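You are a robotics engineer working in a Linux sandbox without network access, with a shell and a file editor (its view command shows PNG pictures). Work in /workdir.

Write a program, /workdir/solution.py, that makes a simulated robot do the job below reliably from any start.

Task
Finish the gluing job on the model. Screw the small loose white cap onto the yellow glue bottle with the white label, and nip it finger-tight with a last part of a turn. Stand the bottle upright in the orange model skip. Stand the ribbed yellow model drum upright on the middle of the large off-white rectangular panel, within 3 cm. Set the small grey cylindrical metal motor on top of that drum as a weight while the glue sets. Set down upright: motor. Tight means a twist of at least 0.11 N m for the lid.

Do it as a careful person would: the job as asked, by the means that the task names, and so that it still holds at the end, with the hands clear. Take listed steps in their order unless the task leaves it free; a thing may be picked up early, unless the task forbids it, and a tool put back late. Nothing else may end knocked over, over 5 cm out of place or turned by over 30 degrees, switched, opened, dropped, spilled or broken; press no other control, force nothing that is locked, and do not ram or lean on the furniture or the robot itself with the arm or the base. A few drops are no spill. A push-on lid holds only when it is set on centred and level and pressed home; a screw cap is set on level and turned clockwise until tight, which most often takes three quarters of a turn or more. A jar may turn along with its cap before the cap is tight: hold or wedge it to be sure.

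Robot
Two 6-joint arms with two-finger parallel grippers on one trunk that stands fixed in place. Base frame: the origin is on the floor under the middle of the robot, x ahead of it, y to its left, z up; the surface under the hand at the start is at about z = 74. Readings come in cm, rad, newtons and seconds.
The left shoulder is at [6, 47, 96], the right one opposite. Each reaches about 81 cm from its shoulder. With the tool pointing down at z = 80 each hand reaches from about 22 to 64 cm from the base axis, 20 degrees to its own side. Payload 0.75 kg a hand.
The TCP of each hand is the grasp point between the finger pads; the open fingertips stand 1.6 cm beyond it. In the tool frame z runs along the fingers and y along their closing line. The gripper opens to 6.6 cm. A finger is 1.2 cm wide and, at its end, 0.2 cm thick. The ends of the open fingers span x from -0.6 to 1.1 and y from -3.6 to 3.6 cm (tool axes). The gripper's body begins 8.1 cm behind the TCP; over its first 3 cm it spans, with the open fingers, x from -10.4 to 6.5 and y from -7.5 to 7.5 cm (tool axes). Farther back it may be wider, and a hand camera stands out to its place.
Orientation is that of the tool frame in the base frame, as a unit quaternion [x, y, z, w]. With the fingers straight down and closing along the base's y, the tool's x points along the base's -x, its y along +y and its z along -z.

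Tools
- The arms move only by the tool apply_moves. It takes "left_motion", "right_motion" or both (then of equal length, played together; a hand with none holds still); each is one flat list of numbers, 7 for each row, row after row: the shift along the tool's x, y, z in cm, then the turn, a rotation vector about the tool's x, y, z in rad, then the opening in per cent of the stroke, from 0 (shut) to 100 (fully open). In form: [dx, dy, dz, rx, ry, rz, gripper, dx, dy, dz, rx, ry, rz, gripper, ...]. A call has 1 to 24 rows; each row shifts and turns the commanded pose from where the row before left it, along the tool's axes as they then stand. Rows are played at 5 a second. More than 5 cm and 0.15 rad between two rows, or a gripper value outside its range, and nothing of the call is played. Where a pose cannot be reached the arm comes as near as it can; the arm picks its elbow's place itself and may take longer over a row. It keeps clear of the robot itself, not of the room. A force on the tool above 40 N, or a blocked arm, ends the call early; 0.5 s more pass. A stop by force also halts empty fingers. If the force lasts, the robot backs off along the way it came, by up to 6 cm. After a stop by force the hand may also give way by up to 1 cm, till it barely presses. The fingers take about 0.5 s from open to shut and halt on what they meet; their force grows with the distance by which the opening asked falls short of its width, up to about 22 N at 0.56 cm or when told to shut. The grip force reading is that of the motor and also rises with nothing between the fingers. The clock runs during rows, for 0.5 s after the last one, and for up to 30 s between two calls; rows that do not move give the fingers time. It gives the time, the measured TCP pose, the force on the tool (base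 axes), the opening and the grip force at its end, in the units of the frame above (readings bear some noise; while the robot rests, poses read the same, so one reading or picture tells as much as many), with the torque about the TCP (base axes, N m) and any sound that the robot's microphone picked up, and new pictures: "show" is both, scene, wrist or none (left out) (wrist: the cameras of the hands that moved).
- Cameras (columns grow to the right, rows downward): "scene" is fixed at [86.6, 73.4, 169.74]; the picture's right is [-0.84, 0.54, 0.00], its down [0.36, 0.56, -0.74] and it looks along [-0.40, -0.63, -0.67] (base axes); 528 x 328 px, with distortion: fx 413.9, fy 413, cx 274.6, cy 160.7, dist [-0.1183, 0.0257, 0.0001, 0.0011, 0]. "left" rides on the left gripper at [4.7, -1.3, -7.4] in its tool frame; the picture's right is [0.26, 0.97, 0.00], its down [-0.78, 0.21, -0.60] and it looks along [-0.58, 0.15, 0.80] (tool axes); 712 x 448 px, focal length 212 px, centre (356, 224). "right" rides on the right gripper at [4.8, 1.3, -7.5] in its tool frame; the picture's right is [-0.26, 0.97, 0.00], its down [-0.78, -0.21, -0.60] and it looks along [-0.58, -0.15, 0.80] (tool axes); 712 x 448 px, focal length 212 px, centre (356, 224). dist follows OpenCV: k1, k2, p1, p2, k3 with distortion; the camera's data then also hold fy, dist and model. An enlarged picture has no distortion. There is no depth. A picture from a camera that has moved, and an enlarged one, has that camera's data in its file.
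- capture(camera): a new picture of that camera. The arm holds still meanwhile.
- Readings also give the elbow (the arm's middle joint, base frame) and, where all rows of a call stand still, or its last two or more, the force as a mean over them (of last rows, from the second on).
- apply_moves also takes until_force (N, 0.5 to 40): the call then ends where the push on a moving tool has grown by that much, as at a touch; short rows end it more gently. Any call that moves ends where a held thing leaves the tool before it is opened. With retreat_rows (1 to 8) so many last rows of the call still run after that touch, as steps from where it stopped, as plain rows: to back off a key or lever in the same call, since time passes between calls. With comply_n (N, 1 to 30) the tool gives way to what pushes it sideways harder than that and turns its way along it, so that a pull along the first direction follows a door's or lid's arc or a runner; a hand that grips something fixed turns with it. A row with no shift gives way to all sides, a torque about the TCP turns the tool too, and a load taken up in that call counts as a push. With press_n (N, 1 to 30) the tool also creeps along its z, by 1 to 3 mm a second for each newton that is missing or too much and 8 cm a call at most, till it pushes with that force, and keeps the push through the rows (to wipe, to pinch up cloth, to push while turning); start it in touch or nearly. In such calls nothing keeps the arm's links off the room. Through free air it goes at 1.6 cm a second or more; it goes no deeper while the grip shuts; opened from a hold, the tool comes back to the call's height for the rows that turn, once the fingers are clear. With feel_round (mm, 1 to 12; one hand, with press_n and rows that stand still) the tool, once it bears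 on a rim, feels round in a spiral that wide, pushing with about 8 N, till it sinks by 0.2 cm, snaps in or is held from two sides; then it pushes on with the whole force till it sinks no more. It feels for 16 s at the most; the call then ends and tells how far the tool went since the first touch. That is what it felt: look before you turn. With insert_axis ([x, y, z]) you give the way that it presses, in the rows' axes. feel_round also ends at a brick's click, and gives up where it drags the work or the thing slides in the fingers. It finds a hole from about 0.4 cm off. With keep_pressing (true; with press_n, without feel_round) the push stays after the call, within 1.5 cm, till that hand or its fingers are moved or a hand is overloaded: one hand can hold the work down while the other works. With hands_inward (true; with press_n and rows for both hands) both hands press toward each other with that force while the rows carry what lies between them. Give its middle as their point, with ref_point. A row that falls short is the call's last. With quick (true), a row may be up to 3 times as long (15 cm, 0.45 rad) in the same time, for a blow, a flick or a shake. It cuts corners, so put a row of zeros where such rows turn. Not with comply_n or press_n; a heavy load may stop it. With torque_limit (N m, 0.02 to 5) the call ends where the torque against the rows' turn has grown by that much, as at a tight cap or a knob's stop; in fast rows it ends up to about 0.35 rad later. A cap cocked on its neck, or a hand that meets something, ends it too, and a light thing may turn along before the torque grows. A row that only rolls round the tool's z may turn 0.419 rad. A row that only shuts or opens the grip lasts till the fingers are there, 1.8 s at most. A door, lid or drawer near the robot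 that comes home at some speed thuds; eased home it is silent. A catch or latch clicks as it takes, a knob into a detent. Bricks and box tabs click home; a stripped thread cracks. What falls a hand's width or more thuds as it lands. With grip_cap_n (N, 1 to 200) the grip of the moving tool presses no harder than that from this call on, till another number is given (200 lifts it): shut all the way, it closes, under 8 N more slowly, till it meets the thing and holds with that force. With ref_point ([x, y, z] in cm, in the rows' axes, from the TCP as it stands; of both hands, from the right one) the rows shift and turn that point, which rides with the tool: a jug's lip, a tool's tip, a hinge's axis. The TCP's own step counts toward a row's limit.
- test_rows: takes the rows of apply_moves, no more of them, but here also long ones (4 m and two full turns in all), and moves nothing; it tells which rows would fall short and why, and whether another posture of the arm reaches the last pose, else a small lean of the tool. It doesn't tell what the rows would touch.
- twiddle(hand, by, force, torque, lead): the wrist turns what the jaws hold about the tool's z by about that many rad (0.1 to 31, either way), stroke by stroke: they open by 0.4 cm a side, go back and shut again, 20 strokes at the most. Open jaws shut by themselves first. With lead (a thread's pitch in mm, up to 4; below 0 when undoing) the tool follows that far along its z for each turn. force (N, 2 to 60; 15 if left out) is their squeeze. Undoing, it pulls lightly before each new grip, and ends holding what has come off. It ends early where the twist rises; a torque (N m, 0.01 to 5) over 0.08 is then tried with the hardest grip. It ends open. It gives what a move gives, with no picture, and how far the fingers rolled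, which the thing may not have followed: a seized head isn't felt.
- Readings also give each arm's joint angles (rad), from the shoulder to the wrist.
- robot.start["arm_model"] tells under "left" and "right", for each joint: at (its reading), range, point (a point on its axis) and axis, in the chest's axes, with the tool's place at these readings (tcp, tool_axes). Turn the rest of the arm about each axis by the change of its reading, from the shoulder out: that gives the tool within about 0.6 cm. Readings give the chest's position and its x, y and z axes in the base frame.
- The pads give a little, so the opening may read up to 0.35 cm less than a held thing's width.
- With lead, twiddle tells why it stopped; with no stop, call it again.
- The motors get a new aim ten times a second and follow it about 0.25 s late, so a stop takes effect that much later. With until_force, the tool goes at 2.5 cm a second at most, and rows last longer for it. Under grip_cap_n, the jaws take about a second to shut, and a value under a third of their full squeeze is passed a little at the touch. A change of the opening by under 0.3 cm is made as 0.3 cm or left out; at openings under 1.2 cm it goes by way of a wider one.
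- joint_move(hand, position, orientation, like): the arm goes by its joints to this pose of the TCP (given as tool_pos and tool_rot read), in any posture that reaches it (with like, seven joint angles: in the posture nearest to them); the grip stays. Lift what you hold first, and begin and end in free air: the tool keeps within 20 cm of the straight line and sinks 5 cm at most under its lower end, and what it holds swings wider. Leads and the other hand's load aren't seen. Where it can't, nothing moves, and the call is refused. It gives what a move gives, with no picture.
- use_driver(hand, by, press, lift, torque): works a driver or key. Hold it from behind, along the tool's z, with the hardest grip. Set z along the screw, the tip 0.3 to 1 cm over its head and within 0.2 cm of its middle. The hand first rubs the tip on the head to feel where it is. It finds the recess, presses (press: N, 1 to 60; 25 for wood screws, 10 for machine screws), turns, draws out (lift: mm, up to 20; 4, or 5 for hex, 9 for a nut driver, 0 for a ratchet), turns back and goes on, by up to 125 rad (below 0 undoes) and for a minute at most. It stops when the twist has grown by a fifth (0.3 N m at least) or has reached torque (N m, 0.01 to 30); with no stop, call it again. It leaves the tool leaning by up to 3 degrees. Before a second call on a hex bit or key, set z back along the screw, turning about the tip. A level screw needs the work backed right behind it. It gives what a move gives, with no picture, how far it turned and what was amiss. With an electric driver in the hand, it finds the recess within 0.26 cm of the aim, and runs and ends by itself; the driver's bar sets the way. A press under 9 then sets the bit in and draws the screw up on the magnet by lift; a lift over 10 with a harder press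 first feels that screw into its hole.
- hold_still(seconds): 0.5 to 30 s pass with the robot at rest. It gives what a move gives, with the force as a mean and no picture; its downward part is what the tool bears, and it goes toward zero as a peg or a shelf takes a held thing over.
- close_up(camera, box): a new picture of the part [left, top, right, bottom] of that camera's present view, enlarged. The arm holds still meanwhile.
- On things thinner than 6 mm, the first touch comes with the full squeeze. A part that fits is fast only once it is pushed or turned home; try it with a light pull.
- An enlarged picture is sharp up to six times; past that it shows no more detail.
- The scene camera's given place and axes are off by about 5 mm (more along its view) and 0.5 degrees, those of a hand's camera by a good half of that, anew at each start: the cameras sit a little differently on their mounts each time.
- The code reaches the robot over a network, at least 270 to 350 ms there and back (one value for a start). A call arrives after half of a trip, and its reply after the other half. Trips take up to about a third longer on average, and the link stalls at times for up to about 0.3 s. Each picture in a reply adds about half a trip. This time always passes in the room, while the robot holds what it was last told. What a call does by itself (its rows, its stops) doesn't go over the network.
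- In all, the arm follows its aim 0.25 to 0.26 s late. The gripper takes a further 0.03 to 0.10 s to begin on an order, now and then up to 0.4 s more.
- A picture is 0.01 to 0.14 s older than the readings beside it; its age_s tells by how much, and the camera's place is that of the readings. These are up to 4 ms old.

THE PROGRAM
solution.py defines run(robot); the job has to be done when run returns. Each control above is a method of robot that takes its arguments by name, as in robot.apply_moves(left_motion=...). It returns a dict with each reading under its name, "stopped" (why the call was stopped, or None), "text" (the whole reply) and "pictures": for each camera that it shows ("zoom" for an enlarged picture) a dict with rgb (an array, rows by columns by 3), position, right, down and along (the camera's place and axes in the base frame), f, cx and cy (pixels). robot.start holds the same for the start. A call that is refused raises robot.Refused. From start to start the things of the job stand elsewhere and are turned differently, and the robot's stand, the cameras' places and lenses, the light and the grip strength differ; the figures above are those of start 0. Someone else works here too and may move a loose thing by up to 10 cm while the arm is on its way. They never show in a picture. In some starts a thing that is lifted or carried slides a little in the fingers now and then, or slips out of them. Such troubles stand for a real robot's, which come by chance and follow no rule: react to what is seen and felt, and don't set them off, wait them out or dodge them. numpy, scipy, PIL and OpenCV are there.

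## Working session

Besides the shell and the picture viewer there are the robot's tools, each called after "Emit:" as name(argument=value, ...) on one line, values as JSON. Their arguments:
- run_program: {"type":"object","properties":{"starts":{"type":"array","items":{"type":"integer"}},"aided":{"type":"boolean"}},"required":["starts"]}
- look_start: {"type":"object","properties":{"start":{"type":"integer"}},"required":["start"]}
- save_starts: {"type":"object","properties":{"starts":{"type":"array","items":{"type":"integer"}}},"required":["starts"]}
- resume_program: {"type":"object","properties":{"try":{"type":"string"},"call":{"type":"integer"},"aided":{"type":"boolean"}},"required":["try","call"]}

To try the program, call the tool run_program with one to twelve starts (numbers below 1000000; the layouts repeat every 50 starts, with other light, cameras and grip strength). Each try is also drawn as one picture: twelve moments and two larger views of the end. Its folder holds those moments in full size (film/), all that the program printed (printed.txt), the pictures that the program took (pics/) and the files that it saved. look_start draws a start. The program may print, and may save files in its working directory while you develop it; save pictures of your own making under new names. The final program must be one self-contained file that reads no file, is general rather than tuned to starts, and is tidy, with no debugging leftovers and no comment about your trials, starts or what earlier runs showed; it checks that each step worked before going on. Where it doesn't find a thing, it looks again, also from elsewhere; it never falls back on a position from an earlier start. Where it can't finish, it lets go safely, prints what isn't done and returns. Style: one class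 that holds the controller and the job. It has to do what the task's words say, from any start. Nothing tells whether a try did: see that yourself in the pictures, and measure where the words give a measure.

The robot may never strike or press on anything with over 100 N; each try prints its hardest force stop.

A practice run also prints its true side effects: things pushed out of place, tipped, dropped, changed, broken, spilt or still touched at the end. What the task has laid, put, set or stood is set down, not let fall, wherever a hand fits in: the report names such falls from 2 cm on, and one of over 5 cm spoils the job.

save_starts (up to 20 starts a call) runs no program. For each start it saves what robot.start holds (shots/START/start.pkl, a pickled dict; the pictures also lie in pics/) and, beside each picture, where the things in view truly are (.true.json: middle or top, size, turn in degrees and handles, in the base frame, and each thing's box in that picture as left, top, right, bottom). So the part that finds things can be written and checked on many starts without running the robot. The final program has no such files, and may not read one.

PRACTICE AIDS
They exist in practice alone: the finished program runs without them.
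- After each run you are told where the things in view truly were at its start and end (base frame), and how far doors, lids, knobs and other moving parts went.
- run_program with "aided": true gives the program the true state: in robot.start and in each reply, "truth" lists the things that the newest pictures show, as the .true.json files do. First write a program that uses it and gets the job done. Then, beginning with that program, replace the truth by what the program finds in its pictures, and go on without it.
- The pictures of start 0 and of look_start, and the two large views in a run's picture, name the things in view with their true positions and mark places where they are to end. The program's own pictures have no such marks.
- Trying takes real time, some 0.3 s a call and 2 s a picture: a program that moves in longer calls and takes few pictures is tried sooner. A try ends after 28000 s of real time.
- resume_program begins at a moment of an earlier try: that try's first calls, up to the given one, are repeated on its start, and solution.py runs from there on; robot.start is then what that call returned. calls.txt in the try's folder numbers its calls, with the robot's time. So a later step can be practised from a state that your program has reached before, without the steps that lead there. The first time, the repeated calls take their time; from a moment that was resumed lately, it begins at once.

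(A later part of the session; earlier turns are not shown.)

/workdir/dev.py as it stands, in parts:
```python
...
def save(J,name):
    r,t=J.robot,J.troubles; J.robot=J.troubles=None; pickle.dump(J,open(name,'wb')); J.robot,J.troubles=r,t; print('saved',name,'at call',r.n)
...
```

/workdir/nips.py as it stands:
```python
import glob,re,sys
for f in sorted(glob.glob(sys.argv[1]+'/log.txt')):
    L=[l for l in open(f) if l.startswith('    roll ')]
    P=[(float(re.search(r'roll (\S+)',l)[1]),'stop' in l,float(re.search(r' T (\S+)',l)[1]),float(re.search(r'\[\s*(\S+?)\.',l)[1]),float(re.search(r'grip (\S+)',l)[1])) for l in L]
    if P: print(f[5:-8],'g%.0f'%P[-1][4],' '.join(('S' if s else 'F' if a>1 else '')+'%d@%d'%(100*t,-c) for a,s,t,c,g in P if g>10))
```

```bash
cd /workdir && python nips.py 'runs/059_*'; sed -n '/== deliver bottle/,$p' runs/059_start136/log.txt | grep -v "^  File\|^    self\|^    try\|^    r=\|^Traceback\|^    raise\|\^\^" | cut -c1-230 | head -90
```

```text
059_start130 g34 F7@70 F6@139 F10@207 F12@275 S-22@287 20@288 27@290 30@292 54@292
059_start131 g33 F0@69 F5@136 F13@204 S-3@268 32@268 42@268
059_start132 g33 F10@69 F4@137 F7@205 F13@273 S-25@333 20@334 26@336 19@338 35@339 52@340
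059_start133 g32 F9@69 F10@137 F3@205 S-19@263 21@264 20@265 27@267 28@269 28@269 27@269 35@269 5@269 36@269 39@269 44@269
059_start134 g33 F-1@69 F5@138 F5@207 S-22@268 28@269 25@271 31@273 51@274
059_start135 g26 F-1@67 F6@135 F7@203 F2@271 S-21@336 19@337 21@337 34@338 45@337
059_start136 g28 F9@69 F2@136 F6@204 S-4@270 36@270 43@270
059_start137 g33 F4@68 F6@136 F8@204 S-20@260 26@261 27@263 21@264 22@267 39@268 59@268
059_start73 g20 F6@69 F2@137 F6@206 F5@274 S-21@322 27@323 24@324 25@327 41@328
059_start77 g20 F-3@68 F3@136 F-3@204 S5@270 19@270 30@270 26@270 27@270 37@270 40@270 45@270
== deliver bottle call 123 t 227.9
== transfer bottle   skip call 123 t 227.9
   bottle r l0 c0.0 [ 43. -12.]>[ 52. -20.]
== pick_up bottle  call 123 t 227.9
  look 19 call 126 right [ 42.74 -11.51  88.32] shift [-0.04  0.06  0.  ] 0.3deg
    seen bottle [ 42.61 -11.72  74.  ] d [-0.03  0.02] true [43.0, -11.4, 78.9]
  look 20 call 128 right [ 42.78 -11.57  80.86] shift [ 0.01 -0.01 -0.08] 0.1deg
    seen bottle [ 42.57 -11.74  74.  ] d [-0.04 -0.02] true [43.0, -11.4, 78.9]
      truth 131 glue bottle [42.9, -11.3, 78.9] > [42.9, -11.4, 80.2] tilt 0
      truth 131 lid [42.9, -11.3, 83.3] > [42.9, -11.4, 84.7] tilt 0
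  look 21 call 132 right [ 42.59 -11.69  81.58] shift [0.03 0.04 0.12] 0.1deg
    load bottle [0.01 0.   6.07] d [0. 0. 0.] tilt [-0.36  0.13] z 75.50 true [75.4, 85.2] 0 score 0.64 w 3.92 all [0.83, 0.64]
== carry   skip call 132 t 241.0
      truth 133 glue bottle [42.9, -11.4, 80.3] > [42.6, -15.2, 78.9] tilt 0
      truth 133 lid [43.0, -11.4, 84.8] > [42.6, -15.2, 83.3] tilt 0
      call 133 apply_moves STOP stopped in row 7 (right hand): the held thing left the tool; the commanded pose is now the measured one []
!! carry @133: the right arm stopped: stopped in row 7 (right hand): the held thing left the tool; the commanded pose is now the measured one
job.Setback: the right arm stopped: stopped in row 7 (right hand): the held thing left the tool; the commanded pose is now the measured one
Setback: the right arm stopped: stopped in row 7 (right hand): the held thing left the tool; the commanded pose is now the measured one
saved J133.pkl at call 133
== take_stock  call 133 t 244.3
  look 22 call 140 left [ 27.28   9.33 100.61] shift [-0.08  0.1  -0.  ] 0.2deg
  look 23 call 142 left [ 36.02  23.96 102.26] shift [0.11 0.15 0.05] 0.1deg
  look 24 call 144 left [ 44.01  10.77 101.4 ] shift [ 0.13 -0.22  0.02] 0.1deg
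  look 25 call 147 right [ 27.1   -9.04 101.34] shift [-0.01 -0.03  0.1 ] 0.2deg
  look 26 call 149 right [ 35.61 -23.98 101.86] shift [ 0.03 -0.14 -0.1 ] 0.1deg
  look 27 call 151 right [ 44.37 -11.   101.95] shift [0.12 0.16 0.09] 0.1deg
saved J158.pkl at call 158
== deliver bottle call 158 t 284.2
== transfer bottle   skip call 158 t 284.2
   bottle r l0 c0.0 [ 42. -16.]>[ 52. -20.]
== pick_up bottle  call 158 t 284.2
  look 28 call 161 right [ 42.21 -15.32  88.26] shift [-0.12  0.   -0.12] 0.2deg
    seen bottle [ 42.23 -15.54  74.  ] d [-0.01 -0.02] true [42.6, -15.2, 78.9]
  look 29 call 163 right [ 42.28 -15.47  80.81] shift [-0.01 -0.01 -0.02] 0.1deg
    seen bottle [ 42.2  -15.56  74.  ] d [-0.03 -0.02] true [42.6, -15.2, 78.9]
      truth 166 glue bottle [42.6, -15.2, 78.9] > [42.7, -15.1, 80.5] tilt 0
      truth 166 lid [42.6, -15.1, 83.3] > [42.7, -15.1, 84.9] tilt 0
  look 30 call 167 right [ 42.42 -15.35  81.76] shift [0.03 0.   0.01] 0.1deg
    load bottle [ 0.17 -0.01  6.  ] d [ 0.02 -0.01 -0.1 ] tilt [ 0.27 -0.41] z 75.75 true [75.6, 85.4] 0 score 0.81 w 3.88 all [0.82, 0.81]
== carry   skip call 167 t 302.3
      truth 168 glue bottle [42.7, -15.1, 80.5] > [46.4, -22.7, 76.0] tilt 90
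      truth 168 lid [42.7, -15.1, 85.0] > [46.7, -27.2, 76.0] tilt 90
      call 168 apply_moves STOP stopped in row 7 (right hand): the held thing left the tool; the commanded pose is now the measured one []
!! carry @168: the right arm stopped: stopped in row 7 (right hand): the held thing left the tool; the commanded pose is now the measured one
job.Setback: the right arm stopped: stopped in row 7 (right hand): the held thing left the tool; the commanded pose is now the measured one
Setback: the right arm stopped: stopped in row 7 (right hand): the held thing left the tool; the commanded pose is now the measured one
saved J168.pkl at call 168
== take_stock  call 168 t 305.9
  look 31 call 175 left [ 26.88   9.25 100.53] shift [-0.23  0.05 -0.08] 0.2deg
  look 32 call 177 left [ 36.05  23.91 102.33] shift [0.06 0.16 0.07] 0.2deg
  look 33 call 179 left [ 44.14  10.95 101.36] shift [ 0.13 -0.14  0.  ] 0.1deg
  look 34 call 182 right [ 27.3   -9.12 101.6 ] shift [-0.1  -0.07  0.15] 0.2deg
  look 35 call 184 right [ 35.89 -24.01 101.83] shift [ 0.1  -0.12 -0.08] 0.1deg
  look 36 call 186 right [ 44.1  -10.96 102.01] shift [0.04 0.18 0.06] 0.1deg
saved J193.pkl at call 193
== stand_up bottle call 193 t 345.8
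== make_room bottle   call 193 t 345.8
!! make_room @193: there is no room to move the bottle
job.Setback: there is no room to move the bottle
Setback: there is no room to move the bottle
saved J193.pkl at call 193
== take_stock  call 193 t 345.8
  look 37 call 195 left [ 26.82   9.18 100.8 ] shift [-0.14  0.01 -0.06] 0.2deg
  look 38 call 197 left [ 36.07  24.03 102.25] shift [0.02 0.19 0.01] 0.2deg
  look 39 call 199 left [ 43.92  10.89 101.43] shift [ 0.1  -0.15  0.06] 0.0deg
  look 40 call 202 right [ 27.02  -9.07 101.34] shift [-0.11 -0.04  0.  ] 0.1deg
  look 41 call 204 right [ 35.78 -24.22 101.78] shift [ 0.04 -0.11 -0.06] 0.1deg
  look 42 call 206 right [ 44.18 -10.79 102.16] shift [0.07 0.07 0.06] 0.1deg
saved J213.pkl at call 213
== stand_up bottle call 213 t 383.2
== make_room bottle   call 213 t 383.2
!! make_room @213: there is no room to move the bottle
job.Setback: there is no room to move the bottle
Setback: there is no room to move the bottle
saved J213.pkl at call 213
== take_stock  call 213 t 383.2
  look 43 call 215 left [ 26.71   9.12 100.92] shift [-0.12 -0.1  -0.07] 0.1deg
  look 44 call 217 left [ 36.11  24.08 102.3 ] shift [-0.02  0.18  0.03] 0.1deg
  look 45 call 219 left [ 43.95  10.77 101.41] shift [ 0.12 -0.1   0.07] 0.1deg
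  look 46 call 222 right [ 27.04  -9.11 101.5 ] shift [-0.13  0.02 -0.01] 0.1deg
  look 47 call 224 right [ 35.72 -24.   101.93] shift [ 0.05 -0.1  -0.03] 0.1deg
  look 48 call 226 right [ 44.25 -10.84 101.97] shift [0.07 0.1  0.01] 0.1deg
saved J233.pkl at call 233
== stand_up bottle call 233 t 418.0
== make_room bottle   call 233 t 418.0
!! make_room @233: there is no room to move the bottle
job.Setback: there is no room to move the bottle
Setback: there is no room to move the bottle
saved J233.pkl at call 233
```

```bash
cd /workdir && sed -n '/== deliver bottle/,/== deliver drum/p' runs/059_start137/log.txt | grep -v "^  File\|^    self\|^    try\|^    r=\|^Traceback\|^    raise\|\^\^" | cut -c1-250 | head -130
```

```text
== deliver bottle call 128 t 241.6
== transfer bottle   skip call 128 t 241.6
   bottle r l10 c0.5 [36. -3.]>[ 52. -14.]
== pick_up bottle  call 128 t 241.6
  look 18 call 131 right [35.73 -2.98 88.42] shift [-0.    0.09  0.08] 0.1deg
    seen bottle [35.63 -3.09 74.  ] d [-0.07  0.04] true [36.5, -3.3, 78.9]
  look 19 call 133 right [35.64 -2.98 80.8 ] shift [ 0.   -0.02 -0.1 ] 0.3deg
    seen bottle [35.6  -3.11 74.  ] d [-0.03 -0.02] true [36.5, -3.3, 78.9]
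      truth 136 glue bottle [36.6, -3.3, 78.9] > [36.6, -3.3, 80.5] tilt 0
      truth 136 lid [36.6, -3.3, 83.3] > [36.6, -3.3, 84.9] tilt 0
  look 20 call 137 right [35.78 -3.04 81.72] shift [ 0.02 -0.02  0.09] 0.1deg
    load bottle [1.17 0.02 5.92] d [ 0.01  0.02 -0.05] tilt [ 0.04 -0.18] z 75.68 true [75.6, 85.4] 0 score 0.95 w 3.77 all [0.94, 0.95]
== carry   skip call 137 t 255.2
      truth 138 glue bottle [36.6, -3.3, 80.5] > [46.2, -9.9, 83.8] tilt 7
      truth 138 lid [36.6, -3.3, 84.9] > [46.5, -10.4, 88.2] tilt 7
  look 21 call 139 right [45.49 -9.91 86.98] shift [ 0.01 -0.12 -0.05] 0.1deg
    load bottle [1.17 0.02 5.92] d [0. 0. 0.] tilt [0.08 0.42] z 80.94 true [78.6, 89.0] 7 score 0.34 w 3.81 all [0.19, 0.27, 0.28, 0.27, 0.21, 0.34]
      truth 140 glue bottle [46.2, -9.9, 83.8] > [52.6, -14.3, 83.9] tilt 7
      truth 140 lid [46.5, -10.4, 88.2] > [52.9, -14.7, 88.3] tilt 7
  look 22 call 141 right [ 51.9  -14.35  87.08] shift [-0.01 -0.13  0.04] 0.1deg
    load bottle [1.17 0.02 5.92] d [0. 0. 0.] tilt [0.01 0.04] z 81.04 true [78.7, 89.1] 7 score 0.37 w 3.81 all [0.31, 0.26, 0.33, 0.27, 0.26, 0.37]
    seen skip [ 51.83 -14.46  74.  ] d [-0.03 -0.02] true [53.0, -14.5, 76.3]
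== set_down   call 141 t 261.8
      truth 142 glue bottle [52.6, -14.3, 83.9] > [53.0, -14.0, 79.4] tilt 8
      truth 142 lid [52.9, -14.7, 88.3] > [53.5, -14.3, 83.8] tilt 8
  look 23 call 143 right [ 52.33 -14.05  82.63] shift [ 0.02  0.05 -0.07] 0.1deg
    load bottle [1.17 0.02 5.92] d [0. 0. 0.] tilt [ 1.01 -1.22] z 76.59 true [74.2, 84.6] 8 score 0.21 w 3.81 all [0.43, 0.43, 0.41, 0.22, 0.18, 0.21]
      truth 145 glue bottle [53.1, -14.0, 79.4] > [52.8, -14.0, 79.3] tilt 3
      truth 145 lid [53.7, -14.2, 83.8] > [53.0, -14.1, 83.8] tilt 3
      call 147 apply_moves STOP stopped in row 2 (right hand): the force on the tool passed its limit at 40 N (the readings are from after the stop); the commanded pose is now the measured one []
!! set_down @147: the right arm stopped: stopped in row 2 (right hand): the force on the tool passed its limit at 40 N (the readings are from after the stop); the commanded pose is now the measured one
job.Setback: the right arm stopped: stopped in row 2 (right hand): the force on the tool passed its limit at 40 N (the readings are from after the stop); the commanded pose is now the measured one
Setback: the right arm stopped: stopped in row 2 (right hand): the force on the tool passed its limit at 40 N (the readings are from after the stop); the commanded pose is now the measured one
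saved J147.pkl at call 147
== take_stock  call 147 t 270.9
== put_aside right call 148 t 272.8
== carry   call 148 t 272.8
      truth 149 glue bottle [52.8, -13.9, 79.3] > [42.9, -14.3, 79.5] tilt 2
      truth 149 lid [52.9, -13.9, 83.8] > [43.0, -14.2, 83.9] tilt 2
  look 24 call 150 right [ 42.07 -14.02  82.14] shift [-0.06  0.08 -0.  ] 0.1deg
!! carry @150: the bottle has slid in the fingers
job.Setback: the bottle has slid in the fingers
Setback: the bottle has slid in the fingers
saved J150.pkl at call 150
== take_stock  call 150 t 275.7
== put_aside right call 151 t 278.3
== carry   call 151 t 278.3
      truth 152 glue bottle [42.8, -14.3, 79.3] > [43.3, -14.0, 80.6] tilt 0
      truth 152 lid [42.9, -14.2, 83.8] > [43.3, -14.0, 85.1] tilt 0
  look 25 call 153 right [ 42.37 -13.77  83.31] shift [0.01 0.02 0.11] 0.2deg
    load bottle [1.69 0.06 7.27] d [ 0.    0.01 -0.03] tilt [ 0.23 -0.43] z 75.85 true [75.7, 85.5] 0 score 0.86 w 3.81 all [0.86, 0.86]
== set_down   call 153 t 279.6
      truth 154 glue bottle [43.2, -13.9, 80.6] > [43.0, -14.0, 79.4] tilt 0
      truth 154 lid [43.3, -13.9, 85.1] > [43.0, -14.0, 83.9] tilt 0
  look 26 call 155 right [ 42.13 -13.83  82.11] shift [ 0.01 -0.03 -0.06] 0.1deg
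    load bottle [1.69 0.06 7.25] d [-0.   -0.   -0.02] tilt [ 0.12 -0.23] z 74.67 true [74.5, 84.3] 0 score 0.89 w 3.81 all [0.89, 0.89]
  look 27 call 160 right [ 42.1  -13.78  90.04] shift [ 0.08 -0.01  0.11] 0.1deg
    seen bottle [ 42.03 -13.94  74.  ] d [0.09 0.03] true [42.9, -14.1, 78.9]
  look 28 call 163 left [ 27.03   9.18 100.86] shift [-0.02  0.14 -0.03] 0.3deg
  look 29 call 165 left [ 35.91  23.99 102.26] shift [0.02 0.15 0.  ] 0.1deg
  look 30 call 167 left [ 44.18  10.97 101.53] shift [ 0.12 -0.03  0.07] 0.2deg
  look 31 call 170 right [ 27.43  -8.93 100.97] shift [-0.13  0.15 -0.04] 0.3deg
  look 32 call 172 right [ 35.6  -24.21 102.26] shift [-0.08 -0.16  0.06] 0.2deg
  look 33 call 174 right [ 44.24 -10.75 101.64] shift [ 0.11  0.04 -0.07] 0.1deg
saved J181.pkl at call 181
== deliver bottle call 181 t 323.6
== transfer bottle   skip call 181 t 323.6
   bottle r l10 c0.5 [ 42. -14.]>[ 52. -14.]
== pick_up bottle  call 181 t 323.6
  look 34 call 184 right [ 41.83 -13.98  88.21] shift [-0.08 -0.01 -0.2 ] 0.3deg
    seen bottle [ 42.   -13.92  74.  ] d [0.03 0.06] true [42.9, -14.1, 78.9]
  look 35 call 186 right [ 42.25 -13.99  80.98] shift [0.08 0.03 0.07] 0.1deg
    seen bottle [ 41.99 -13.95  74.  ] d [-0.01 -0.03] true [42.9, -14.1, 78.9]
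      truth 189 glue bottle [42.9, -14.0, 78.9] > [42.9, -13.9, 80.7] tilt 0
      truth 189 lid [42.9, -14.0, 83.3] > [42.9, -14.0, 85.2] tilt 0
  look 36 call 190 right [ 42.   -13.77  82.  ] shift [ 0.02 -0.02  0.11] 0.1deg
    load bottle [ 1.2  -0.03  5.84] d [ 0.04 -0.03 -0.15] tilt [-0.04  0.23] z 76.05 true [75.8, 85.7] 0 score 0.90 w 3.77 all [0.81, 0.9]
== carry   skip call 190 t 340.8
      truth 191 glue bottle [42.9, -13.9, 80.7] > [52.9, -14.4, 85.6] tilt 1
      truth 191 lid [42.9, -13.9, 85.2] > [52.8, -14.4, 90.1] tilt 1
  look 37 call 192 right [ 52.03 -14.33  86.91] shift [-0.01 -0.03 -0.03] 0.0deg
    load bottle [ 1.18 -0.05  5.94] d [-0.02 -0.01  0.1 ] tilt [ 0.34 -0.94] z 80.85 true [80.7, 90.6] 1 score 0.88 w 3.81 all [0.91, 0.88]
    seen skip [ 51.96 -14.48  74.  ] d [-0.05 -0.01] true [53.2, -14.5, 76.3]
== set_down   call 192 t 344.1
      truth 193 glue bottle [52.9, -14.4, 85.6] > [52.8, -14.5, 79.9] tilt 1
      truth 193 lid [52.8, -14.4, 90.1] > [52.9, -14.5, 84.3] tilt 1
  look 38 call 194 right [ 51.92 -14.44  80.91] shift [-0.05 -0.04 -0.25] 0.2deg
!! set_down @194: the bottle has slid in the fingers
job.Setback: the bottle has slid in the fingers
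Setback: the bottle has slid in the fingers
saved J194.pkl at call 194
== take_stock  call 194 t 347.0
== put_aside right call 195 t 349.6
== carry   call 195 t 349.6
      truth 196 glue bottle [52.8, -14.6, 79.5] > [42.8, -14.5, 80.8] tilt 5
      truth 196 lid [52.8, -14.6, 84.0] > [43.1, -14.2, 85.2] tilt 5
  look 39 call 197 right [ 41.96 -14.23  82.02] shift [-0.    0.09  0.15] 0.3deg
!! carry @197: the bottle has slid in the fingers
job.Setback: the bottle has slid in the fingers
Setback: the bottle has slid in the fingers
saved J197.pkl at call 197
== take_stock  call 197 t 352.7
== put_aside right call 198 t 355.5
== carry   call 198 t 355.5
      truth 199 glue bottle [42.7, -14.5, 80.7] > [43.0, -14.1, 80.4] tilt 0
      truth 199 lid [43.0, -14.2, 85.1] > [43.0, -14.1, 84.8] tilt 0
  look 40 call 200 right [ 42.07 -13.89  81.59] shift [0.05 0.01 0.03] 0.1deg
    load bottle [ 1.21 -0.03  5.73] d [ 0.05  0.02 -0.25] tilt [-0.42  0.74] z 75.74 true [75.4, 85.2] 0 score 0.87 w 3.81 all [0.89, 0.87]
== set_down   call 200 t 357.0
  look 41 call 202 right [ 42.08 -13.84  80.5 ] shift [-0.06 -0.02 -0.12] 0.1deg
    load bottle [ 1.21 -0.03  5.73] d [0. 0. 0.] tilt [-0.25  0.12] z 74.64 true [74.2, 84.1] 1 score 0.17 w 3.81 all [0.58, 0.32, 0.33, 0.31, 0.22, 0.17]
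  look 42 call 207 right [ 42.16 -13.69  88.9 ] shift [ 0.07 -0.03  0.26] 0.1deg
    seen bottle [ 42.28 -13.6   74.  ] d [0.19 0.22] true [43.2, -13.7, 78.9]
  look 43 call 211 left [ 26.96   9.09 100.71] shift [-0.13 -0.04 -0.08] 0.3deg
  look 44 call 213 left [ 35.96  24.01 102.22] shift [0.02 0.08 0.02] 0.2deg
  look 45 call 215 left [ 44.06  10.97 101.42] shift [ 0.07 -0.05  0.04] 0.1deg
  look 46 call 218 right [ 27.21  -8.8  101.46] shift [-0.14  0.14 -0.09] 0.2deg
  look 47 call 220 right [ 35.83 -24.14 101.89] shift [ 0.06 -0.13  0.05] 0.2deg
  look 48 call 222 right [ 44.04 -10.83 101.78] shift [ 0.06  0.08 -0.02] 0.1deg
saved J229.pkl at call 229
== deliver bottle call 229 t 402.1
== transfer bottle   skip call 229 t 402.1
   bottle r l10 c0.5 [ 42. -14.]>[ 52. -14.]
== pick_up bottle  call 229 t 402.1
  look 49 call 232 right [ 42.03 -13.62  88.07] shift [-0.05  0.04 -0.1 ] 0.2deg
    seen bottle [ 42.27 -13.59  74.  ] d [0.02 0.04] true [43.2, -13.7, 78.9]
  look 50 call 235 right [ 42.19 -13.8   80.86] shift [ 0.05 -0.03 -0.03] 0.1deg
    seen bottle [ 42.25 -13.61  74.  ] d [-0.02 -0.03] true [43.2, -13.7, 78.9]
      truth 241 glue bottle [43.2, -13.7, 78.9] > [43.2, -13.7, 80.1] tilt 2
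      truth 241 lid [43.2, -13.7, 83.3] > [43.3, -13.6, 84.6] tilt 2
```

```bash
cd /workdir && ls runs/059_start137/pics | grep png | sed -n '18,48p' | tr '\n' ' '; cat mont.py; cat src/d_thing.py
```

```text
042_right.png 045_right.png 047_right.png 050_right.png 052_right.png 059_right.png 065_left.png 073_left.png 075_left.png 083_right.png 085_right.png 091_right.png 093_right.png 096_right.png 098_right.png 157_right.png 159_right.png 163_right.png 166_right.png 168_right.png 170_right.png 178_right.png 181_right.png 183_right.png 189_right.png 192_left.png 194_left.png 196_left.png 200_right.png 202_right.png 204_right.png import pickle,sys,cv2,numpy as np
cam=sys.argv[1]; ss=[int(x) for x in sys.argv[2:]]
ims=[]
for s in ss:
    d=pickle.load(open(f'shots/{s}/start.pkl','rb'))
    im=d['pictures'][cam]['rgb'][:,:,::-1].copy()
    cv2.putText(im,str(s),(5,20),0,0.7,(0,255,0),2)
    ims.append(im)
n=3 if cam=='scene' else 2
while len(ims)%n: ims.append(np.zeros_like(ims[0]))
cv2.imwrite('v/m.png',np.vstack([np.hstack(ims[i:i+n]) for i in range(0,len(ims),n)]))


# ---------------------------------------------------------------------------------------------
# Finding and measuring the things

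def lathe(*profile):
    """The corners of a round, convex part, from pairs of height and radius."""
    angles = np.linspace(0, 2 * math.pi, 48, endpoint=False)
    return np.array([[radius * math.cos(a), radius * math.sin(a), z] for z, radius in profile for a in angles])


def block(*levels):
    """The corners of a square-cut, convex part, from triples of height, half length and half width."""
    return np.array([[x * a, y * b, z] for z, x, y in levels for a in (-1, 1) for b in (-1, 1)])


def make_thing(name, colours, telling, grip_height, *parts, cut=False):
    """A thing's frame has its origin in the middle of its foot. telling is the score of a fit that sets it
    apart from the clutter. The lower rim of a cut one is no true edge."""
    corners = np.vstack(parts)
    return SimpleNamespace(name=name, colours=colours, telling=telling, grip_height=grip_height, parts=list(parts),
                           round=grip_height is not None, height=corners[:, 2].max(), half=corners[:, :2].max(0),
                           middle=(parts[0].min(0) + parts[0].max(0)) / 2, edges_from=corners[:, 2].min() + cut * 0.01,
                           position=None, axes=np.eye(3))


def make_things():
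    """The things of the job, and last the part of the bottle above its label."""
    shoulder = [(6.2, 2.02), (6.5, 2.02), (7.0, 1.89), (7.5, 1.47), (7.95, 1.05)]
    neck = lathe((7.9, 0.8), (NECK_TOP, 0.8))
    return [make_thing("panel", ("white",), 0.68, None, block((0, 7.95, 4.95), (0.8, 7.95, 4.95))),
            make_thing("skip", ("orange", "white"), 0.55, None,
                       block((0, 4.0, 2.85), (4.55, 5.35, 3.25), (4.55, 4.95, 3.95))),
            make_thing("drum", ("yellow",), 0.7, 4.3, lathe((0, 2.1), (6.3, 2.1))),
            make_thing("bottle", ("yellow", "white"), 0.66, 5.4, lathe((0, 1.77), (0.25, 2.02), *shoulder), neck),
            make_thing("motor", ("green", "white"), 0.6, 3.6,
                       lathe((0, 1.84), (4.95, 1.84)), lathe((4.95, 1.1), (5.6, 0.45))),
            make_thing("cap", ("white",), 0.72, 1.0, lathe((0, 1.1), (1.48, 1.1), (1.6, 1.03))),
            make_thing("neck", ("yellow",), FAIR, HOLD_HEIGHT, lathe(*shoulder), neck, cut=True)]


def colour_classes(view):
    """How much each pixel looks yellow, orange, white or grey-green, judged against the bench's grey."""
    if view.colours is None:
        rgb = cv2.GaussianBlur(view.rgb, (0, 0), 0.8).astype(np.float32)
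        few = rgb[::4, ::4][view.clear[::4, ::4] > 0]
        grey = few[(np.ptp(few, axis=1) < 0.3 * few.max(1) + 4) & (few.max(1) < 130) & (few.max(1) > 20)]
        bench = np.median(grey, axis=0) if len(grey) > 200 else np.array([64, 60, 54.0])
        value = rgb.max(2)
        tint = bench / bench.mean() / BENCH_TINT
        red, green, blue = np.moveaxis(rgb / (1 + (tint - 1) * ramp(value, 255, 235)[..., None]), 2, 0)
        colour = (np.maximum(red, green) - blue) / (value + 10)
        hue = (green - blue) / np.maximum(red - blue, 1)
        view.colours = {
            "yellow": ramp(colour, 0.3, 0.45) * ramp(hue, 0.58, 0.68)
            + ramp(colour, 0.08, 0.16) * ramp(np.minimum(red, green), 225, 240),
            "orange": ramp(colour + 0.25 * ramp(value, 170, 220), 0.45, 0.6) * ramp(hue, 0.7, 0.6),
            "white": ramp(np.abs(colour), 0.33, 0.22) * ramp(value - bench.max(), 5, 80),
            "green": ramp((green - red) / (value + 10), -0.01, 0.03) * ramp(colour, 0.4, 0.3) * ramp(colour, 0.0, 0.04)}
        view.colours = {name: np.minimum(image, 1).astype(np.float32) for name, image in view.colours.items()}
    return view.colours


def likeness(view, colours):
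    if colours not in view.likeness:
        view.likeness[colours] = np.maximum.reduce([colour_classes(view)[name] for name in colours]) * view.clear
    return view.likeness[colours]


def outline(view, thing, position, axes, count=90):
    """Points, in the thing's frame, that lie on its outline in a view, and the outward normals there."""
    hulls = []
    for part in thing.parts:
        pixels = project(view, position + part @ axes.T)
        order = cv2.convexHull(pixels.astype(np.float32), returnPoints=False).ravel()
        order = np.r_[order, order[0]]
        hulls.append((part[order], pixels[order], np.diff(pixels[order], axis=0)))
    spacing = sum(norm(sides).sum() for _, _, sides in hulls) / count + 1e-6
    points, normals = [], []
    for corners, pixels, sides in hulls:
        way = np.r_[0, np.cumsum(norm(sides) + 1e-9)]
        stops = np.interp(np.arange(spacing / 2, way[-1], spacing), way, np.arange(len(way)))
        side, part = stops.astype(int), (stops % 1)[:, None]
        places = pixels[side] + sides[side] * part
        shown = np.ones(len(side), bool)
        for _, other, other_sides in hulls:
            if other is not pixels:
                offsets = places[:, None] - other[:-1]
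                shown &= (offsets[..., 0] * other_sides[:, 1] > offsets[..., 1] * other_sides[:, 0]).any(1)
        points.append((corners[side] + (corners[side + 1] - corners[side]) * part)[shown])
        normals.append((sides[side, ::-1] * [1, -1] / (norm(sides[side])[:, None] + 1e-9))[shown])
    return np.vstack(points), np.vstack(normals)


def find_edges(view, thing, position, axes, reach):
    """For points of the outline: where the edge lies along the normal (cm), how sure that is (0 to 1),
    and how the outline would follow a shift and a turn of the thing."""
    points, normals = outline(view, thing, position, axes)
    levers = points @ axes.T
    local = (position + levers - view.position) @ view.axes
    pixels = project(view, position + levers)
    shown = (local[:, 2] > 2) & (sample(view.clear, pixels, nearest=True) > 0) & (points[:, 2] >= thing.edges_from)
    levers, local, pixels, normals = levers[shown], local[shown], pixels[shown], normals[shown]
    scale = view.f / local[:, 2]
    step = np.maximum(reach * scale / 8, 0.5)[:, None]
    offsets = np.arange(-24, 25) * step
    line = pixels[:, None] + normals[:, None] * offsets[..., None]
    colour, like = sample(view.rgb, line).astype(np.float32), sample(likeness(view, thing.colours), line)
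    change = norm(ndimage.gaussian_filter1d(colour, 1.2, axis=1, order=1)) * 5
    inside, outside = (ndimage.uniform_filter1d(like, 5, axis=1, origin=origin) for origin in (2, -2))
    inside, outside = np.roll(inside, 1, axis=1), np.roll(outside, -1, axis=1)
    edge = np.sqrt(change / 60) * (change / (change + 12)) * inside * (1 - 0.8 * outside)
    edge *= ndimage.minimum_filter1d(sample(view.clear, line, nearest=True), 7, axis=1)
    peaks = (change[:, 1:-1] >= change[:, :-2]) & (change[:, 1:-1] > change[:, 2:])
    merit = edge[:, 1:-1] * peaks * np.exp(-0.5 * (np.arange(-23, 24) / 9) ** 2)
    row, best = np.arange(len(line)), merit.argmax(1) + 1
    found = offsets[row, best] + step[:, 0] * np.clip(peak_offset(*(change[row, best + i] for i in (-1, 0, 1))), -1, 1)
    pull = np.c_[normals, -(normals * local[:, :2]).sum(1) / local[:, 2]] @ view.axes.T
    middle = project(view, position + axes @ thing.middle)
    core, halo = middle + (pixels - middle) * 0.6, pixels + normals * (0.5 * scale[:, None] + 1)
    fill = np.subtract(*(sample(likeness(view, thing.colours), at).sum() / (sample(view.clear, at).sum() + 1)
                         for at in (core, halo)))
    return SimpleNamespace(fill=fill, miss=found / scale, sure=ramp(merit.max(1, initial=0), 0.03, 0.4), pixel=1 / scale,
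                           slope=np.c_[pull, np.cross(levers, pull)])


def fit_outline(views, thing, position, axes, doubt, reach):
    """The pose at which a thing's outline lies on the edges in the views. doubt is the covariance of
    the given pose; its score, from 0 to 1, is the part of the outline that the better views show."""
    change = np.zeros(6)
    for reach in [reach] + [fine for fine in (0.6, 0.35, 0.2) if fine <= reach] + [0.12, 0.12]:
        edges = [find_edges(view, thing, position + change[:3], turn(change[3:]) @ axes, reach) for view in views]
        miss, sure, pixel, slope = (np.concatenate([getattr(found, key) for found in edges])
                                    for key in ("miss", "sure", "pixel", "slope"))
        miss, noise = miss + slope @ change, np.hypot(0.7 * pixel, 0.04)
        for slack in (reach, reach / 2, reach / 4, reach / 4):
            weights = sure / noise ** 2 / (1 + (miss - slope @ change) ** 2 / (slack ** 2 + noise ** 2)) ** 2 / 8
            change = doubt @ np.linalg.solve((slope.T * weights) @ slope @ doubt + np.eye(6), slope.T @ (weights * miss))
    shown = {}
    for view, found in zip(views, edges):
        if len(found.miss) > (35 if thing.round else 20):
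            part = np.mean(found.sure * (np.abs(found.miss) < 0.1 + found.pixel)) * ramp(found.fill, 0.0, 0.45)
            shown[tuple(view.position)] = max(part, shown.get(tuple(view.position), 0))
    score = np.mean(sorted(shown.values())[len(shown) // 3:]) if shown else math.nan
    return SimpleNamespace(position=position + change[:3], axes=turn(change[3:]) @ axes, score=score)


def lies(axes):
    return axes[2, 2] < 0.7


def fit_resting(views, thing, position, axes):
    """Fit a thing that may only have shifted and turned on what it rests on."""
    yaw = 0.2 if lies(axes) or not thing.round else 0.0
    return fit_outline(views, thing, position, axes, np.diag([1, 1, 0, 0, 0, yaw]) ** 2, 0.6)


def best_of(fits, least):
    return max((fit for fit in fits if fit and fit.score > least), key=lambda fit: fit.score, default=None)


def bodies_of(thing):
    return [thing.position + part @ thing.axes.T for part in thing.parts]


def bung_sign(views, drum, fit):
    """Above zero where the views show the grey bung on a fit's top, below zero where they show a plain face."""
    ring, signs = fit.position + lathe(*((drum.height, radius) for radius in (1.1, 1.3, 1.5))) @ fit.axes.T, []
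    for view in views:
        sight, pixels = view.position - ring.mean(0), project(view, ring)
        if view.f * (sight @ fit.axes[:, 2]) / (sight @ sight) > 2.5 and sample(view.clear, pixels).all():
            red, _, blue = sample(view.rgb, pixels).T
            greyness = blue / (red + 10.0)
            signs.append(greyness.max() - np.median(greyness) - 0.14)
    return max(signs, default=0.0)


def likely_places(views, thing, allowed, lying):
    """Places on the bench, each with a yaw, at which the views show a patch of the thing's colour and size,
    the best first."""
    cell, body, disc = 2 * MAP_CELL, thing.parts[0], thing.round and not lying
    wide = body[body[:, 0] > 0.95 * thing.half[0], 2]
    half, heights = thing.half, (wide.min(), wide.max())
    if lying:
        half, heights = np.array([thing.middle[2], thing.half[0]]) + 0.4 * thing.half[0], thing.half[:1]
    places = map_points(np.dstack(np.mgrid[:MAP_SHAPE[0]:2, :MAP_SHAPE[1]:2]))
    span = int((norm(half) + 1) / cell)
    offsets = np.dstack(np.mgrid[-span:span + 1, -span:span + 1]) * cell
    yaws = [0.0] if disc else np.arange(12) * math.pi / 12
    scores = np.ones((len(yaws),) + places.shape[:2])
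    for height in heights:
        pixels = [project(view, places + height * UP) for view in views]
        layer = sum(sample(likeness(view, thing.colours), at) for view, at in zip(views, pixels))
        layer /= 0.3 + sum(sample(view.clear, at) for view, at in zip(views, pixels))
        for score, yaw in zip(scores, yaws):
            gap = norm(offsets) - half[0] if disc else (np.abs(offsets @ turn([0, 0, yaw])[:2, :2]) - half).max(-1)
            inside, ring = gap < 0, (gap > 0.2) & (gap < 1)
            np.minimum(score, cv2.filter2D(layer, -1, inside / inside.sum() - ring / ring.sum()), out=score)
    best = scores.max(0)
    peaks = np.argwhere((best == ndimage.maximum_filter(best, 7)) & (best > 0.04) & allowed(places))
    peaks = sorted(map(tuple, peaks), key=lambda peak: -best[peak])
    return [(places[peak], yaws[scores[:, peak[0], peak[1]].argmax()]) for peak in peaks]
```

View /workdir/runs/059_start136/film.png

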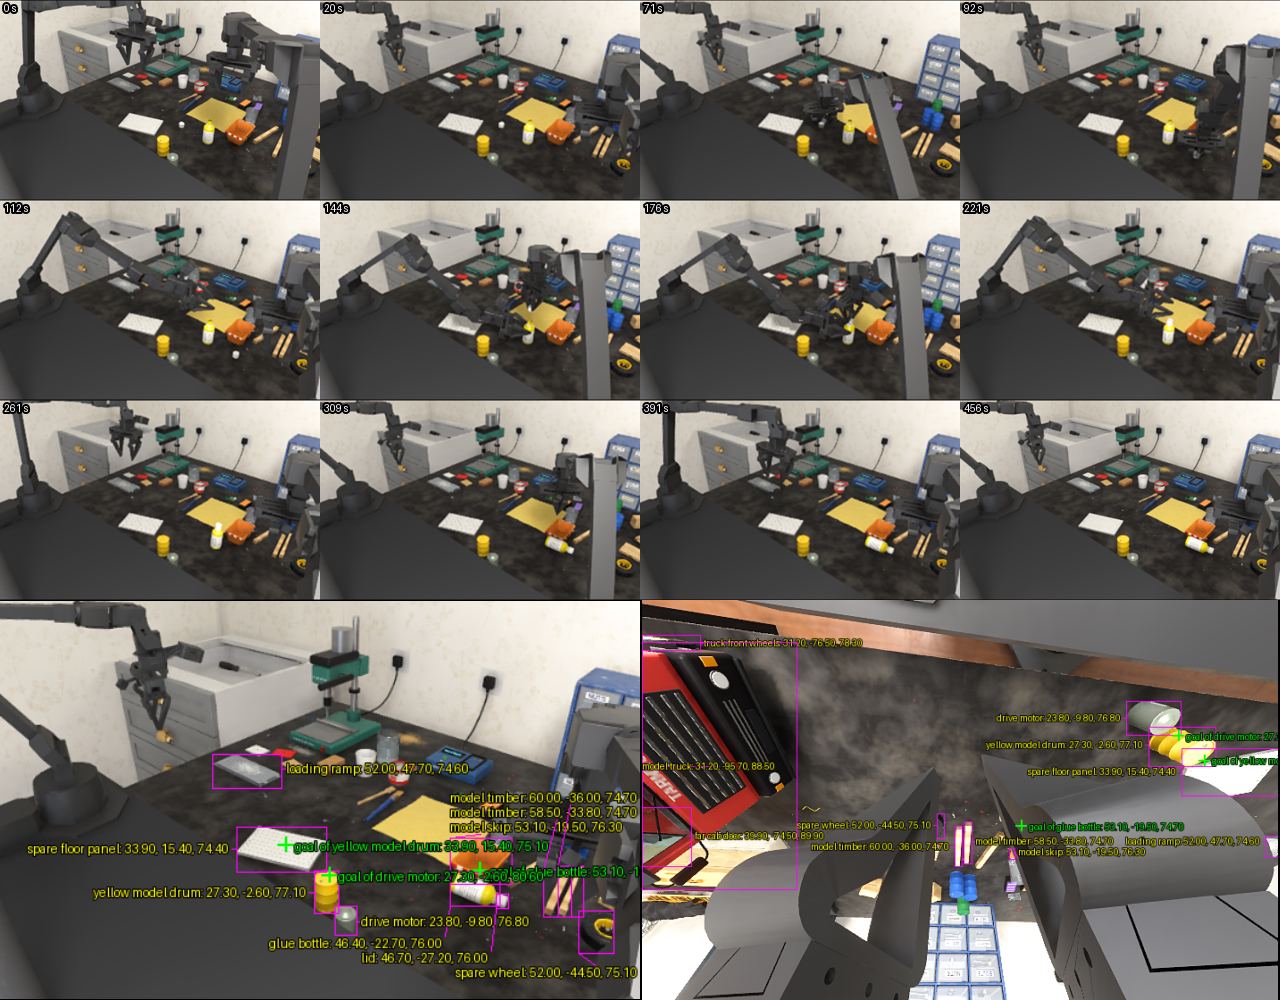

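```bash
cd /workdir && ls runs/059_start137/pics | grep png | sed -n '48,75p' | tr '\n' ' '; grep -n capture runs/059_start137/calls.txt | sed -n '20,50p' | tr '\n' ';'; python - <<'EOF'
from PIL import Image
import glob
d='runs/059_start137/pics/'
fs=[d+n+'_right.png' for n in ('163','166','168','170')]
M=Image.new('RGB',(1424,896))
for i,f in enumerate(fs): M.paste(Image.open(f),(712*(i%2),448*(i//2)))
M.save('v/m.png')
EOF
```

```text
204_right.png 206_zoom.png 207_zoom.png 208_zoom.png 209_zoom.png 211_zoom.png 212_zoom.png 215_right.png 217_right.png 221_right.png 224_right.png 226_right.png 229_right.png 232_right.png 234_right.png 240_right.png 244_left.png 246_left.png 249_left.png 252_right.png 254_right.png 256_right.png 258_zoom.png 259_zoom.png 261_zoom.png 262_zoom.png 263_zoom.png 264_zoom.png 74:74 149.6 s capture;76:76 153.4 s capture;78:78 157.7 s capture;80:80 161.4 s capture;131:131 246.6 s capture;133:133 249.9 s capture;137:137 255.4 s capture;139:139 259.0 s capture;141:141 262.1 s capture;143:143 264.9 s capture;150:150 276.0 s capture;153:153 279.9 s capture;155:155 282.0 s capture;160:160 289.8 s capture;163:163 297.2 s capture;165:165 300.7 s capture;167:167 304.3 s capture;170:170 312.3 s capture;172:172 315.6 s capture;174:174 319.2 s capture;184:184 332.5 s capture;186:186 335.6 s capture;190:190 341.0 s capture;192:192 344.4 s capture;194:194 347.3 s capture;197:197 353.0 s capture;200:200 357.3 s capture;202:202 359.3 s capture;207:207 367.4 s capture;211:211 375.9 s capture;213:213 379.4 s capture;
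```

View /workdir/v/m.png

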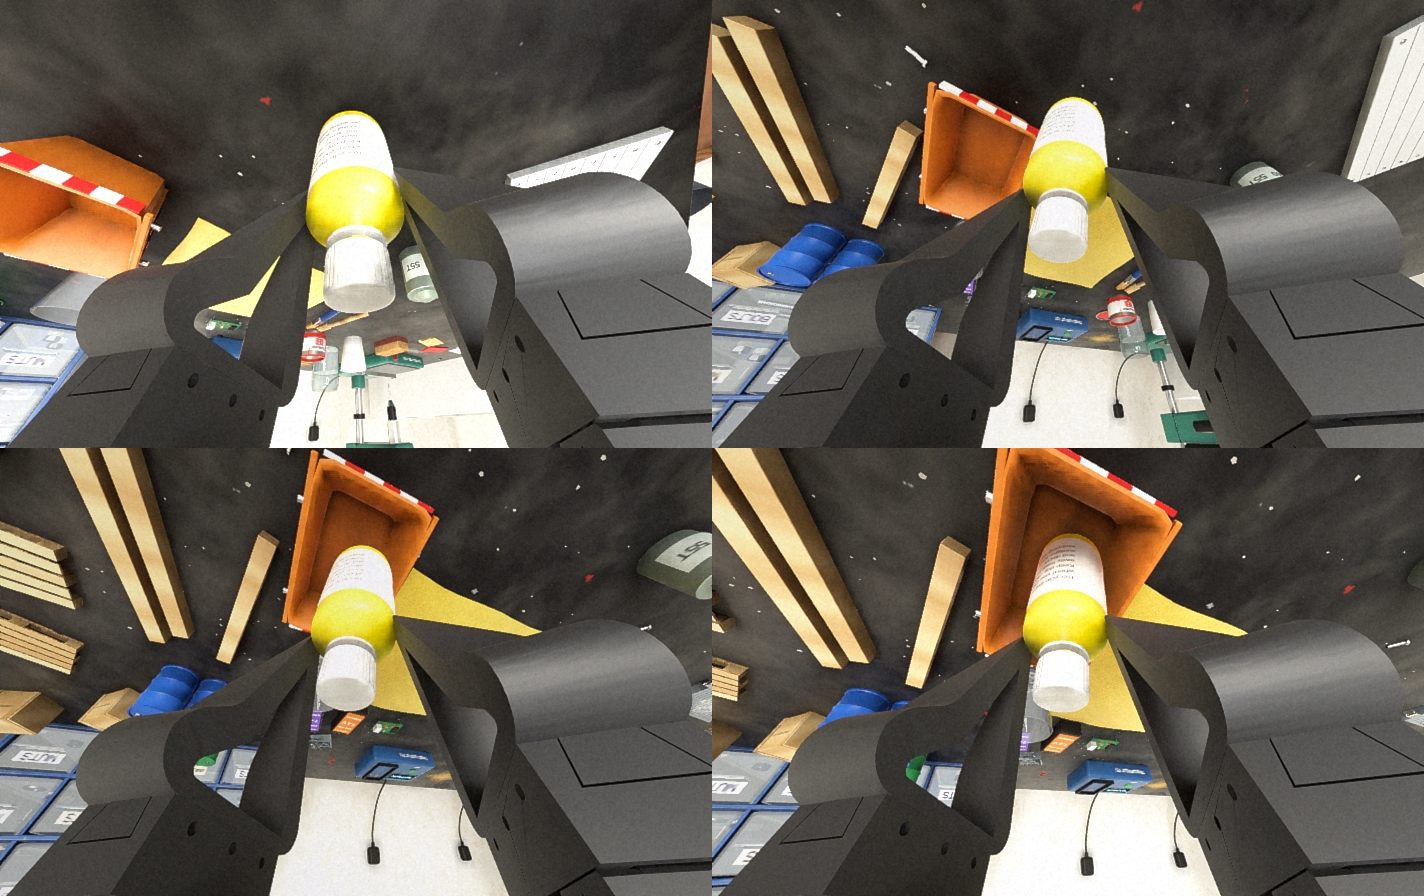

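```bash
cd /workdir && cat src/c_view.py | sed -n 1,70p; grep -n "def hand_bodies" -A16 job.py; grep -n "def grasp_pose" -B12 -A30 job.py; ls runs | awk -F_ '{print $1}' | uniq -c | tail -22 | tr '\n' ' '
```

```text
# ---------------------------------------------------------------------------------------------
# Pictures and the map of the bench

def make_view(picture, axes=None, position=None):
    """An undistorted picture with its camera; axes has the columns right, down and along."""
    if axes is None:
        axes = Rotation.from_matrix(np.array([picture[key] for key in ("right", "down", "along")]).T).as_matrix()
        position = np.array(picture["position"], float)
    rgb = np.ascontiguousarray(picture["rgb"])
    return SimpleNamespace(rgb=rgb, axes=axes, position=position, f=float(picture["f"]),
                           centre=np.array([picture["cx"], picture["cy"]]) - 0.5,
                           size=np.array(rgb.shape[1::-1]), clear=np.ones(rgb.shape[:2], np.uint8),
                           matched=False, bench=None, colours=None, likeness={})


def project(view, points):
    local = (points - view.position) @ view.axes
    depth = np.where(local[..., 2:] > 0.2, local[..., 2:], 1e-3)
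    return np.clip(view.f * local[..., :2] / depth + view.centre, -2e4, 2e4)


def sample(image, pixels, nearest=False):
    """Values of an image at any array of pixel positions; zero outside it."""
    flat = pixels.reshape(-1, 2).astype(np.float32)
    rows = len(flat) // 1024 + 1
    grid = np.zeros((rows * 1024, 2), np.float32)
    grid[:len(flat)] = flat
    values = cv2.remap(image, grid.reshape(rows, 1024, 2), None, cv2.INTER_NEAREST if nearest else cv2.INTER_LINEAR)
    return values.reshape((rows * 1024,) + image.shape[2:])[:len(flat)].reshape(pixels.shape[:-1] + image.shape[2:])


def blank_out(mask, view, points, margin):
    """Clear the part of a mask that a convex body covers in a view."""
    points = points[(points - view.position) @ view.axes[:, 2] > 0.5]
    if len(points) >= 3:
        hull = cv2.convexHull(project(view, points).astype(np.int32))
        cv2.fillConvexPoly(mask, hull, 0)
        cv2.polylines(mask, [hull], True, 0, max(1, int(2 * margin)))


def masked(view, bodies):
    """A copy of a view without what these convex bodies cover."""
    copy = SimpleNamespace(**{**vars(view), "clear": view.clear.copy(), "colours": colour_classes(view), "likeness": {}})
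    for body in bodies:
        blank_out(copy.clear, view, body, 1)
    return copy


def zoom_box(pixels, size):
    """The box of an enlarged picture that holds these pixels."""
    half = size / 2 * np.clip((np.ptp(pixels, axis=0) / size).max(), 1 / 6, 1 / 1.5)
    middle = np.clip((pixels.min(0) + pixels.max(0)) / 2, half, size - half)
    return [int(round(value)) for value in (*(middle - half), *(middle + half))]


def map_points(cells):
    return on_bench(MAP_CORNER + MAP_CELL * np.asarray(cells))


def bench_texture(view):
    """The view's bench texture on the cells of the map, and how well it is seen at each."""
    if view.bench is None:
        smooth = cv2.GaussianBlur(view.rgb, (0, 0), 1.2).astype(np.float32)
        value = smooth.max(2)
        other = ((value - smooth.min(2)) / (value + 15) > 0.33) | (value > 160)
        other = cv2.morphologyEx(other.astype(np.uint8), cv2.MORPH_OPEN, np.ones((5, 5), np.uint8))
        bare = (1 - cv2.dilate(other, np.ones((7, 7), np.uint8))) * view.clear
        bare[:2], bare[-2:], bare[:, :2], bare[:, -2:] = 0, 0, 0, 0
        view.bench = np.log(view.rgb.astype(np.float32).mean(2) + 8), bare.astype(np.float32)
673:def hand_bodies(width):
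674-    """The convex bodies of a hand, each as eight corners in the tool's frame."""
675-    fingers = [finger[section:section + 2].reshape(-1, 3) for finger in finger_corners(width)
676-               for section in range(len(finger) - 1)]
677-    return fingers + [np.array(list(itertools.product(*zip(low, high)))) for low, high in HAND_BOXES]
678-
679-
680-@functools.lru_cache(maxsize=16)
681-def hand_points(width):
682-    """Points all over the surface of a hand, in the tool's frame."""
683-    points = []
684-    for corners in hand_bodies(width):
685-        counts = [int(norm(corners[step] - corners[0]) / 1.8) + 2 for step in (4, 2, 1)]
686-        parts = np.array(list(itertools.product(*(np.linspace(0, 1, count) for count in counts))))
687-        parts = parts[(parts % 1 == 0).any(1)][:, None]
688-        points.append(np.where(list(itertools.product((0, 1), repeat=3)), parts, 1 - parts).prod(2) @ corners)
689-    return np.vstack(points)
722-
723-
724-def strain(arm, position, axes):
725-    """How awkward a pose is for an arm: infinite where it is out of reach or twists the forearm. A straight
726-    wrist is shunned, and for a steep hand also one that would have to pass through straight on the way up."""
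727-    _, shoulder, elbow, twist, bend, _ = posture(arm, position, axes)
728-    if not 0.68 < elbow < 2.5 or abs(twist) > 0.9 or shoulder > arm.limits[1, 1] - 0.04:
729-        return math.inf
730-    leeway = bend if axes[2, 2] < -0.7 else abs(bend)
731-    return 0.5 * abs(twist) + ramp(elbow, 1.0, 0.65) + ramp(shoulder, 1.05, 1.25) + 3 * ramp(leeway, 0.2, 0.0)
732-
733-
734:def grasp_pose(grasp, foot):
735-    """The tool's pose for a grasp above a foot point. swing turns it away from the arm's own direction."""
736-    axes = tool_axes(bearing(grasp.arm, foot) + grasp.swing, grasp.lean)
737-    lowest = ((np.array([[-0.1, 0, FINGERTIP], [0.9, 0, FINGERTIP]]) - PAD_POINT) @ axes[2]).min()
738-    return foot + max(grasp.height, 0.3 - lowest) * UP - axes @ PAD_POINT, axes
739-
740-
741-def grip_spot(thing):
742-    """The point on a thing's support that lies below where it is gripped."""
743-    return thing.position + lies(thing.axes) * (thing.grip_height * thing.axes[:, 2] - thing.half[0] * UP)
744-
745-
746-def hover_height(thing, grasp):
747-    """How far above a grasp the fingers are well clear of the thing."""
748-    return np.ptp(np.vstack(bodies_of(thing))[:, 2]) - grasp.height + 3.5
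749-
750-
751-def make_grasp(arm, thing, lean, swing, height, foot, ground):
752-    """A grasp with its cost: how awkward it is at this place, and how near the hand and its camera's line
753-    of sight come to other things."""
754-    grasp = SimpleNamespace(arm=arm, lean=lean, swing=swing, height=height, width=min(STROKE, 2 * thing.half[0] + 2.4))
755-    position, axes = grasp_pose(grasp, foot)
756-    grasp.cost = strain(arm, position, axes) + 0.4 * abs(swing) if abs(swing) < MOST_SWING else math.inf
757-    if grasp.cost < math.inf:
758-        points = position + np.vstack([hand_points(grasp.width), np.linspace(PAD_POINT, arm.camera, 9)]) @ axes.T
759-        grasp.cost += sum(fine for heights, fine in zip(ground, (math.inf, 1.5, 0.4)) if headroom(points, heights) < 0.1)
760-    return grasp
761-
762-
763-def best_grasp(arm, thing, lean, foot, ground, height=None):
764-    """The best way for an arm to hold an upright thing at this place with this lean; its cost may be infinite."""
      1 038       1 039       8 040       6 041       4 042       4 043       1 044       1 045       5 046      10 047      10 048      10 049       1 050       1 051      10 052      10 053      10 054       1 055       1 056       1 057       1 058      10 059 
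```

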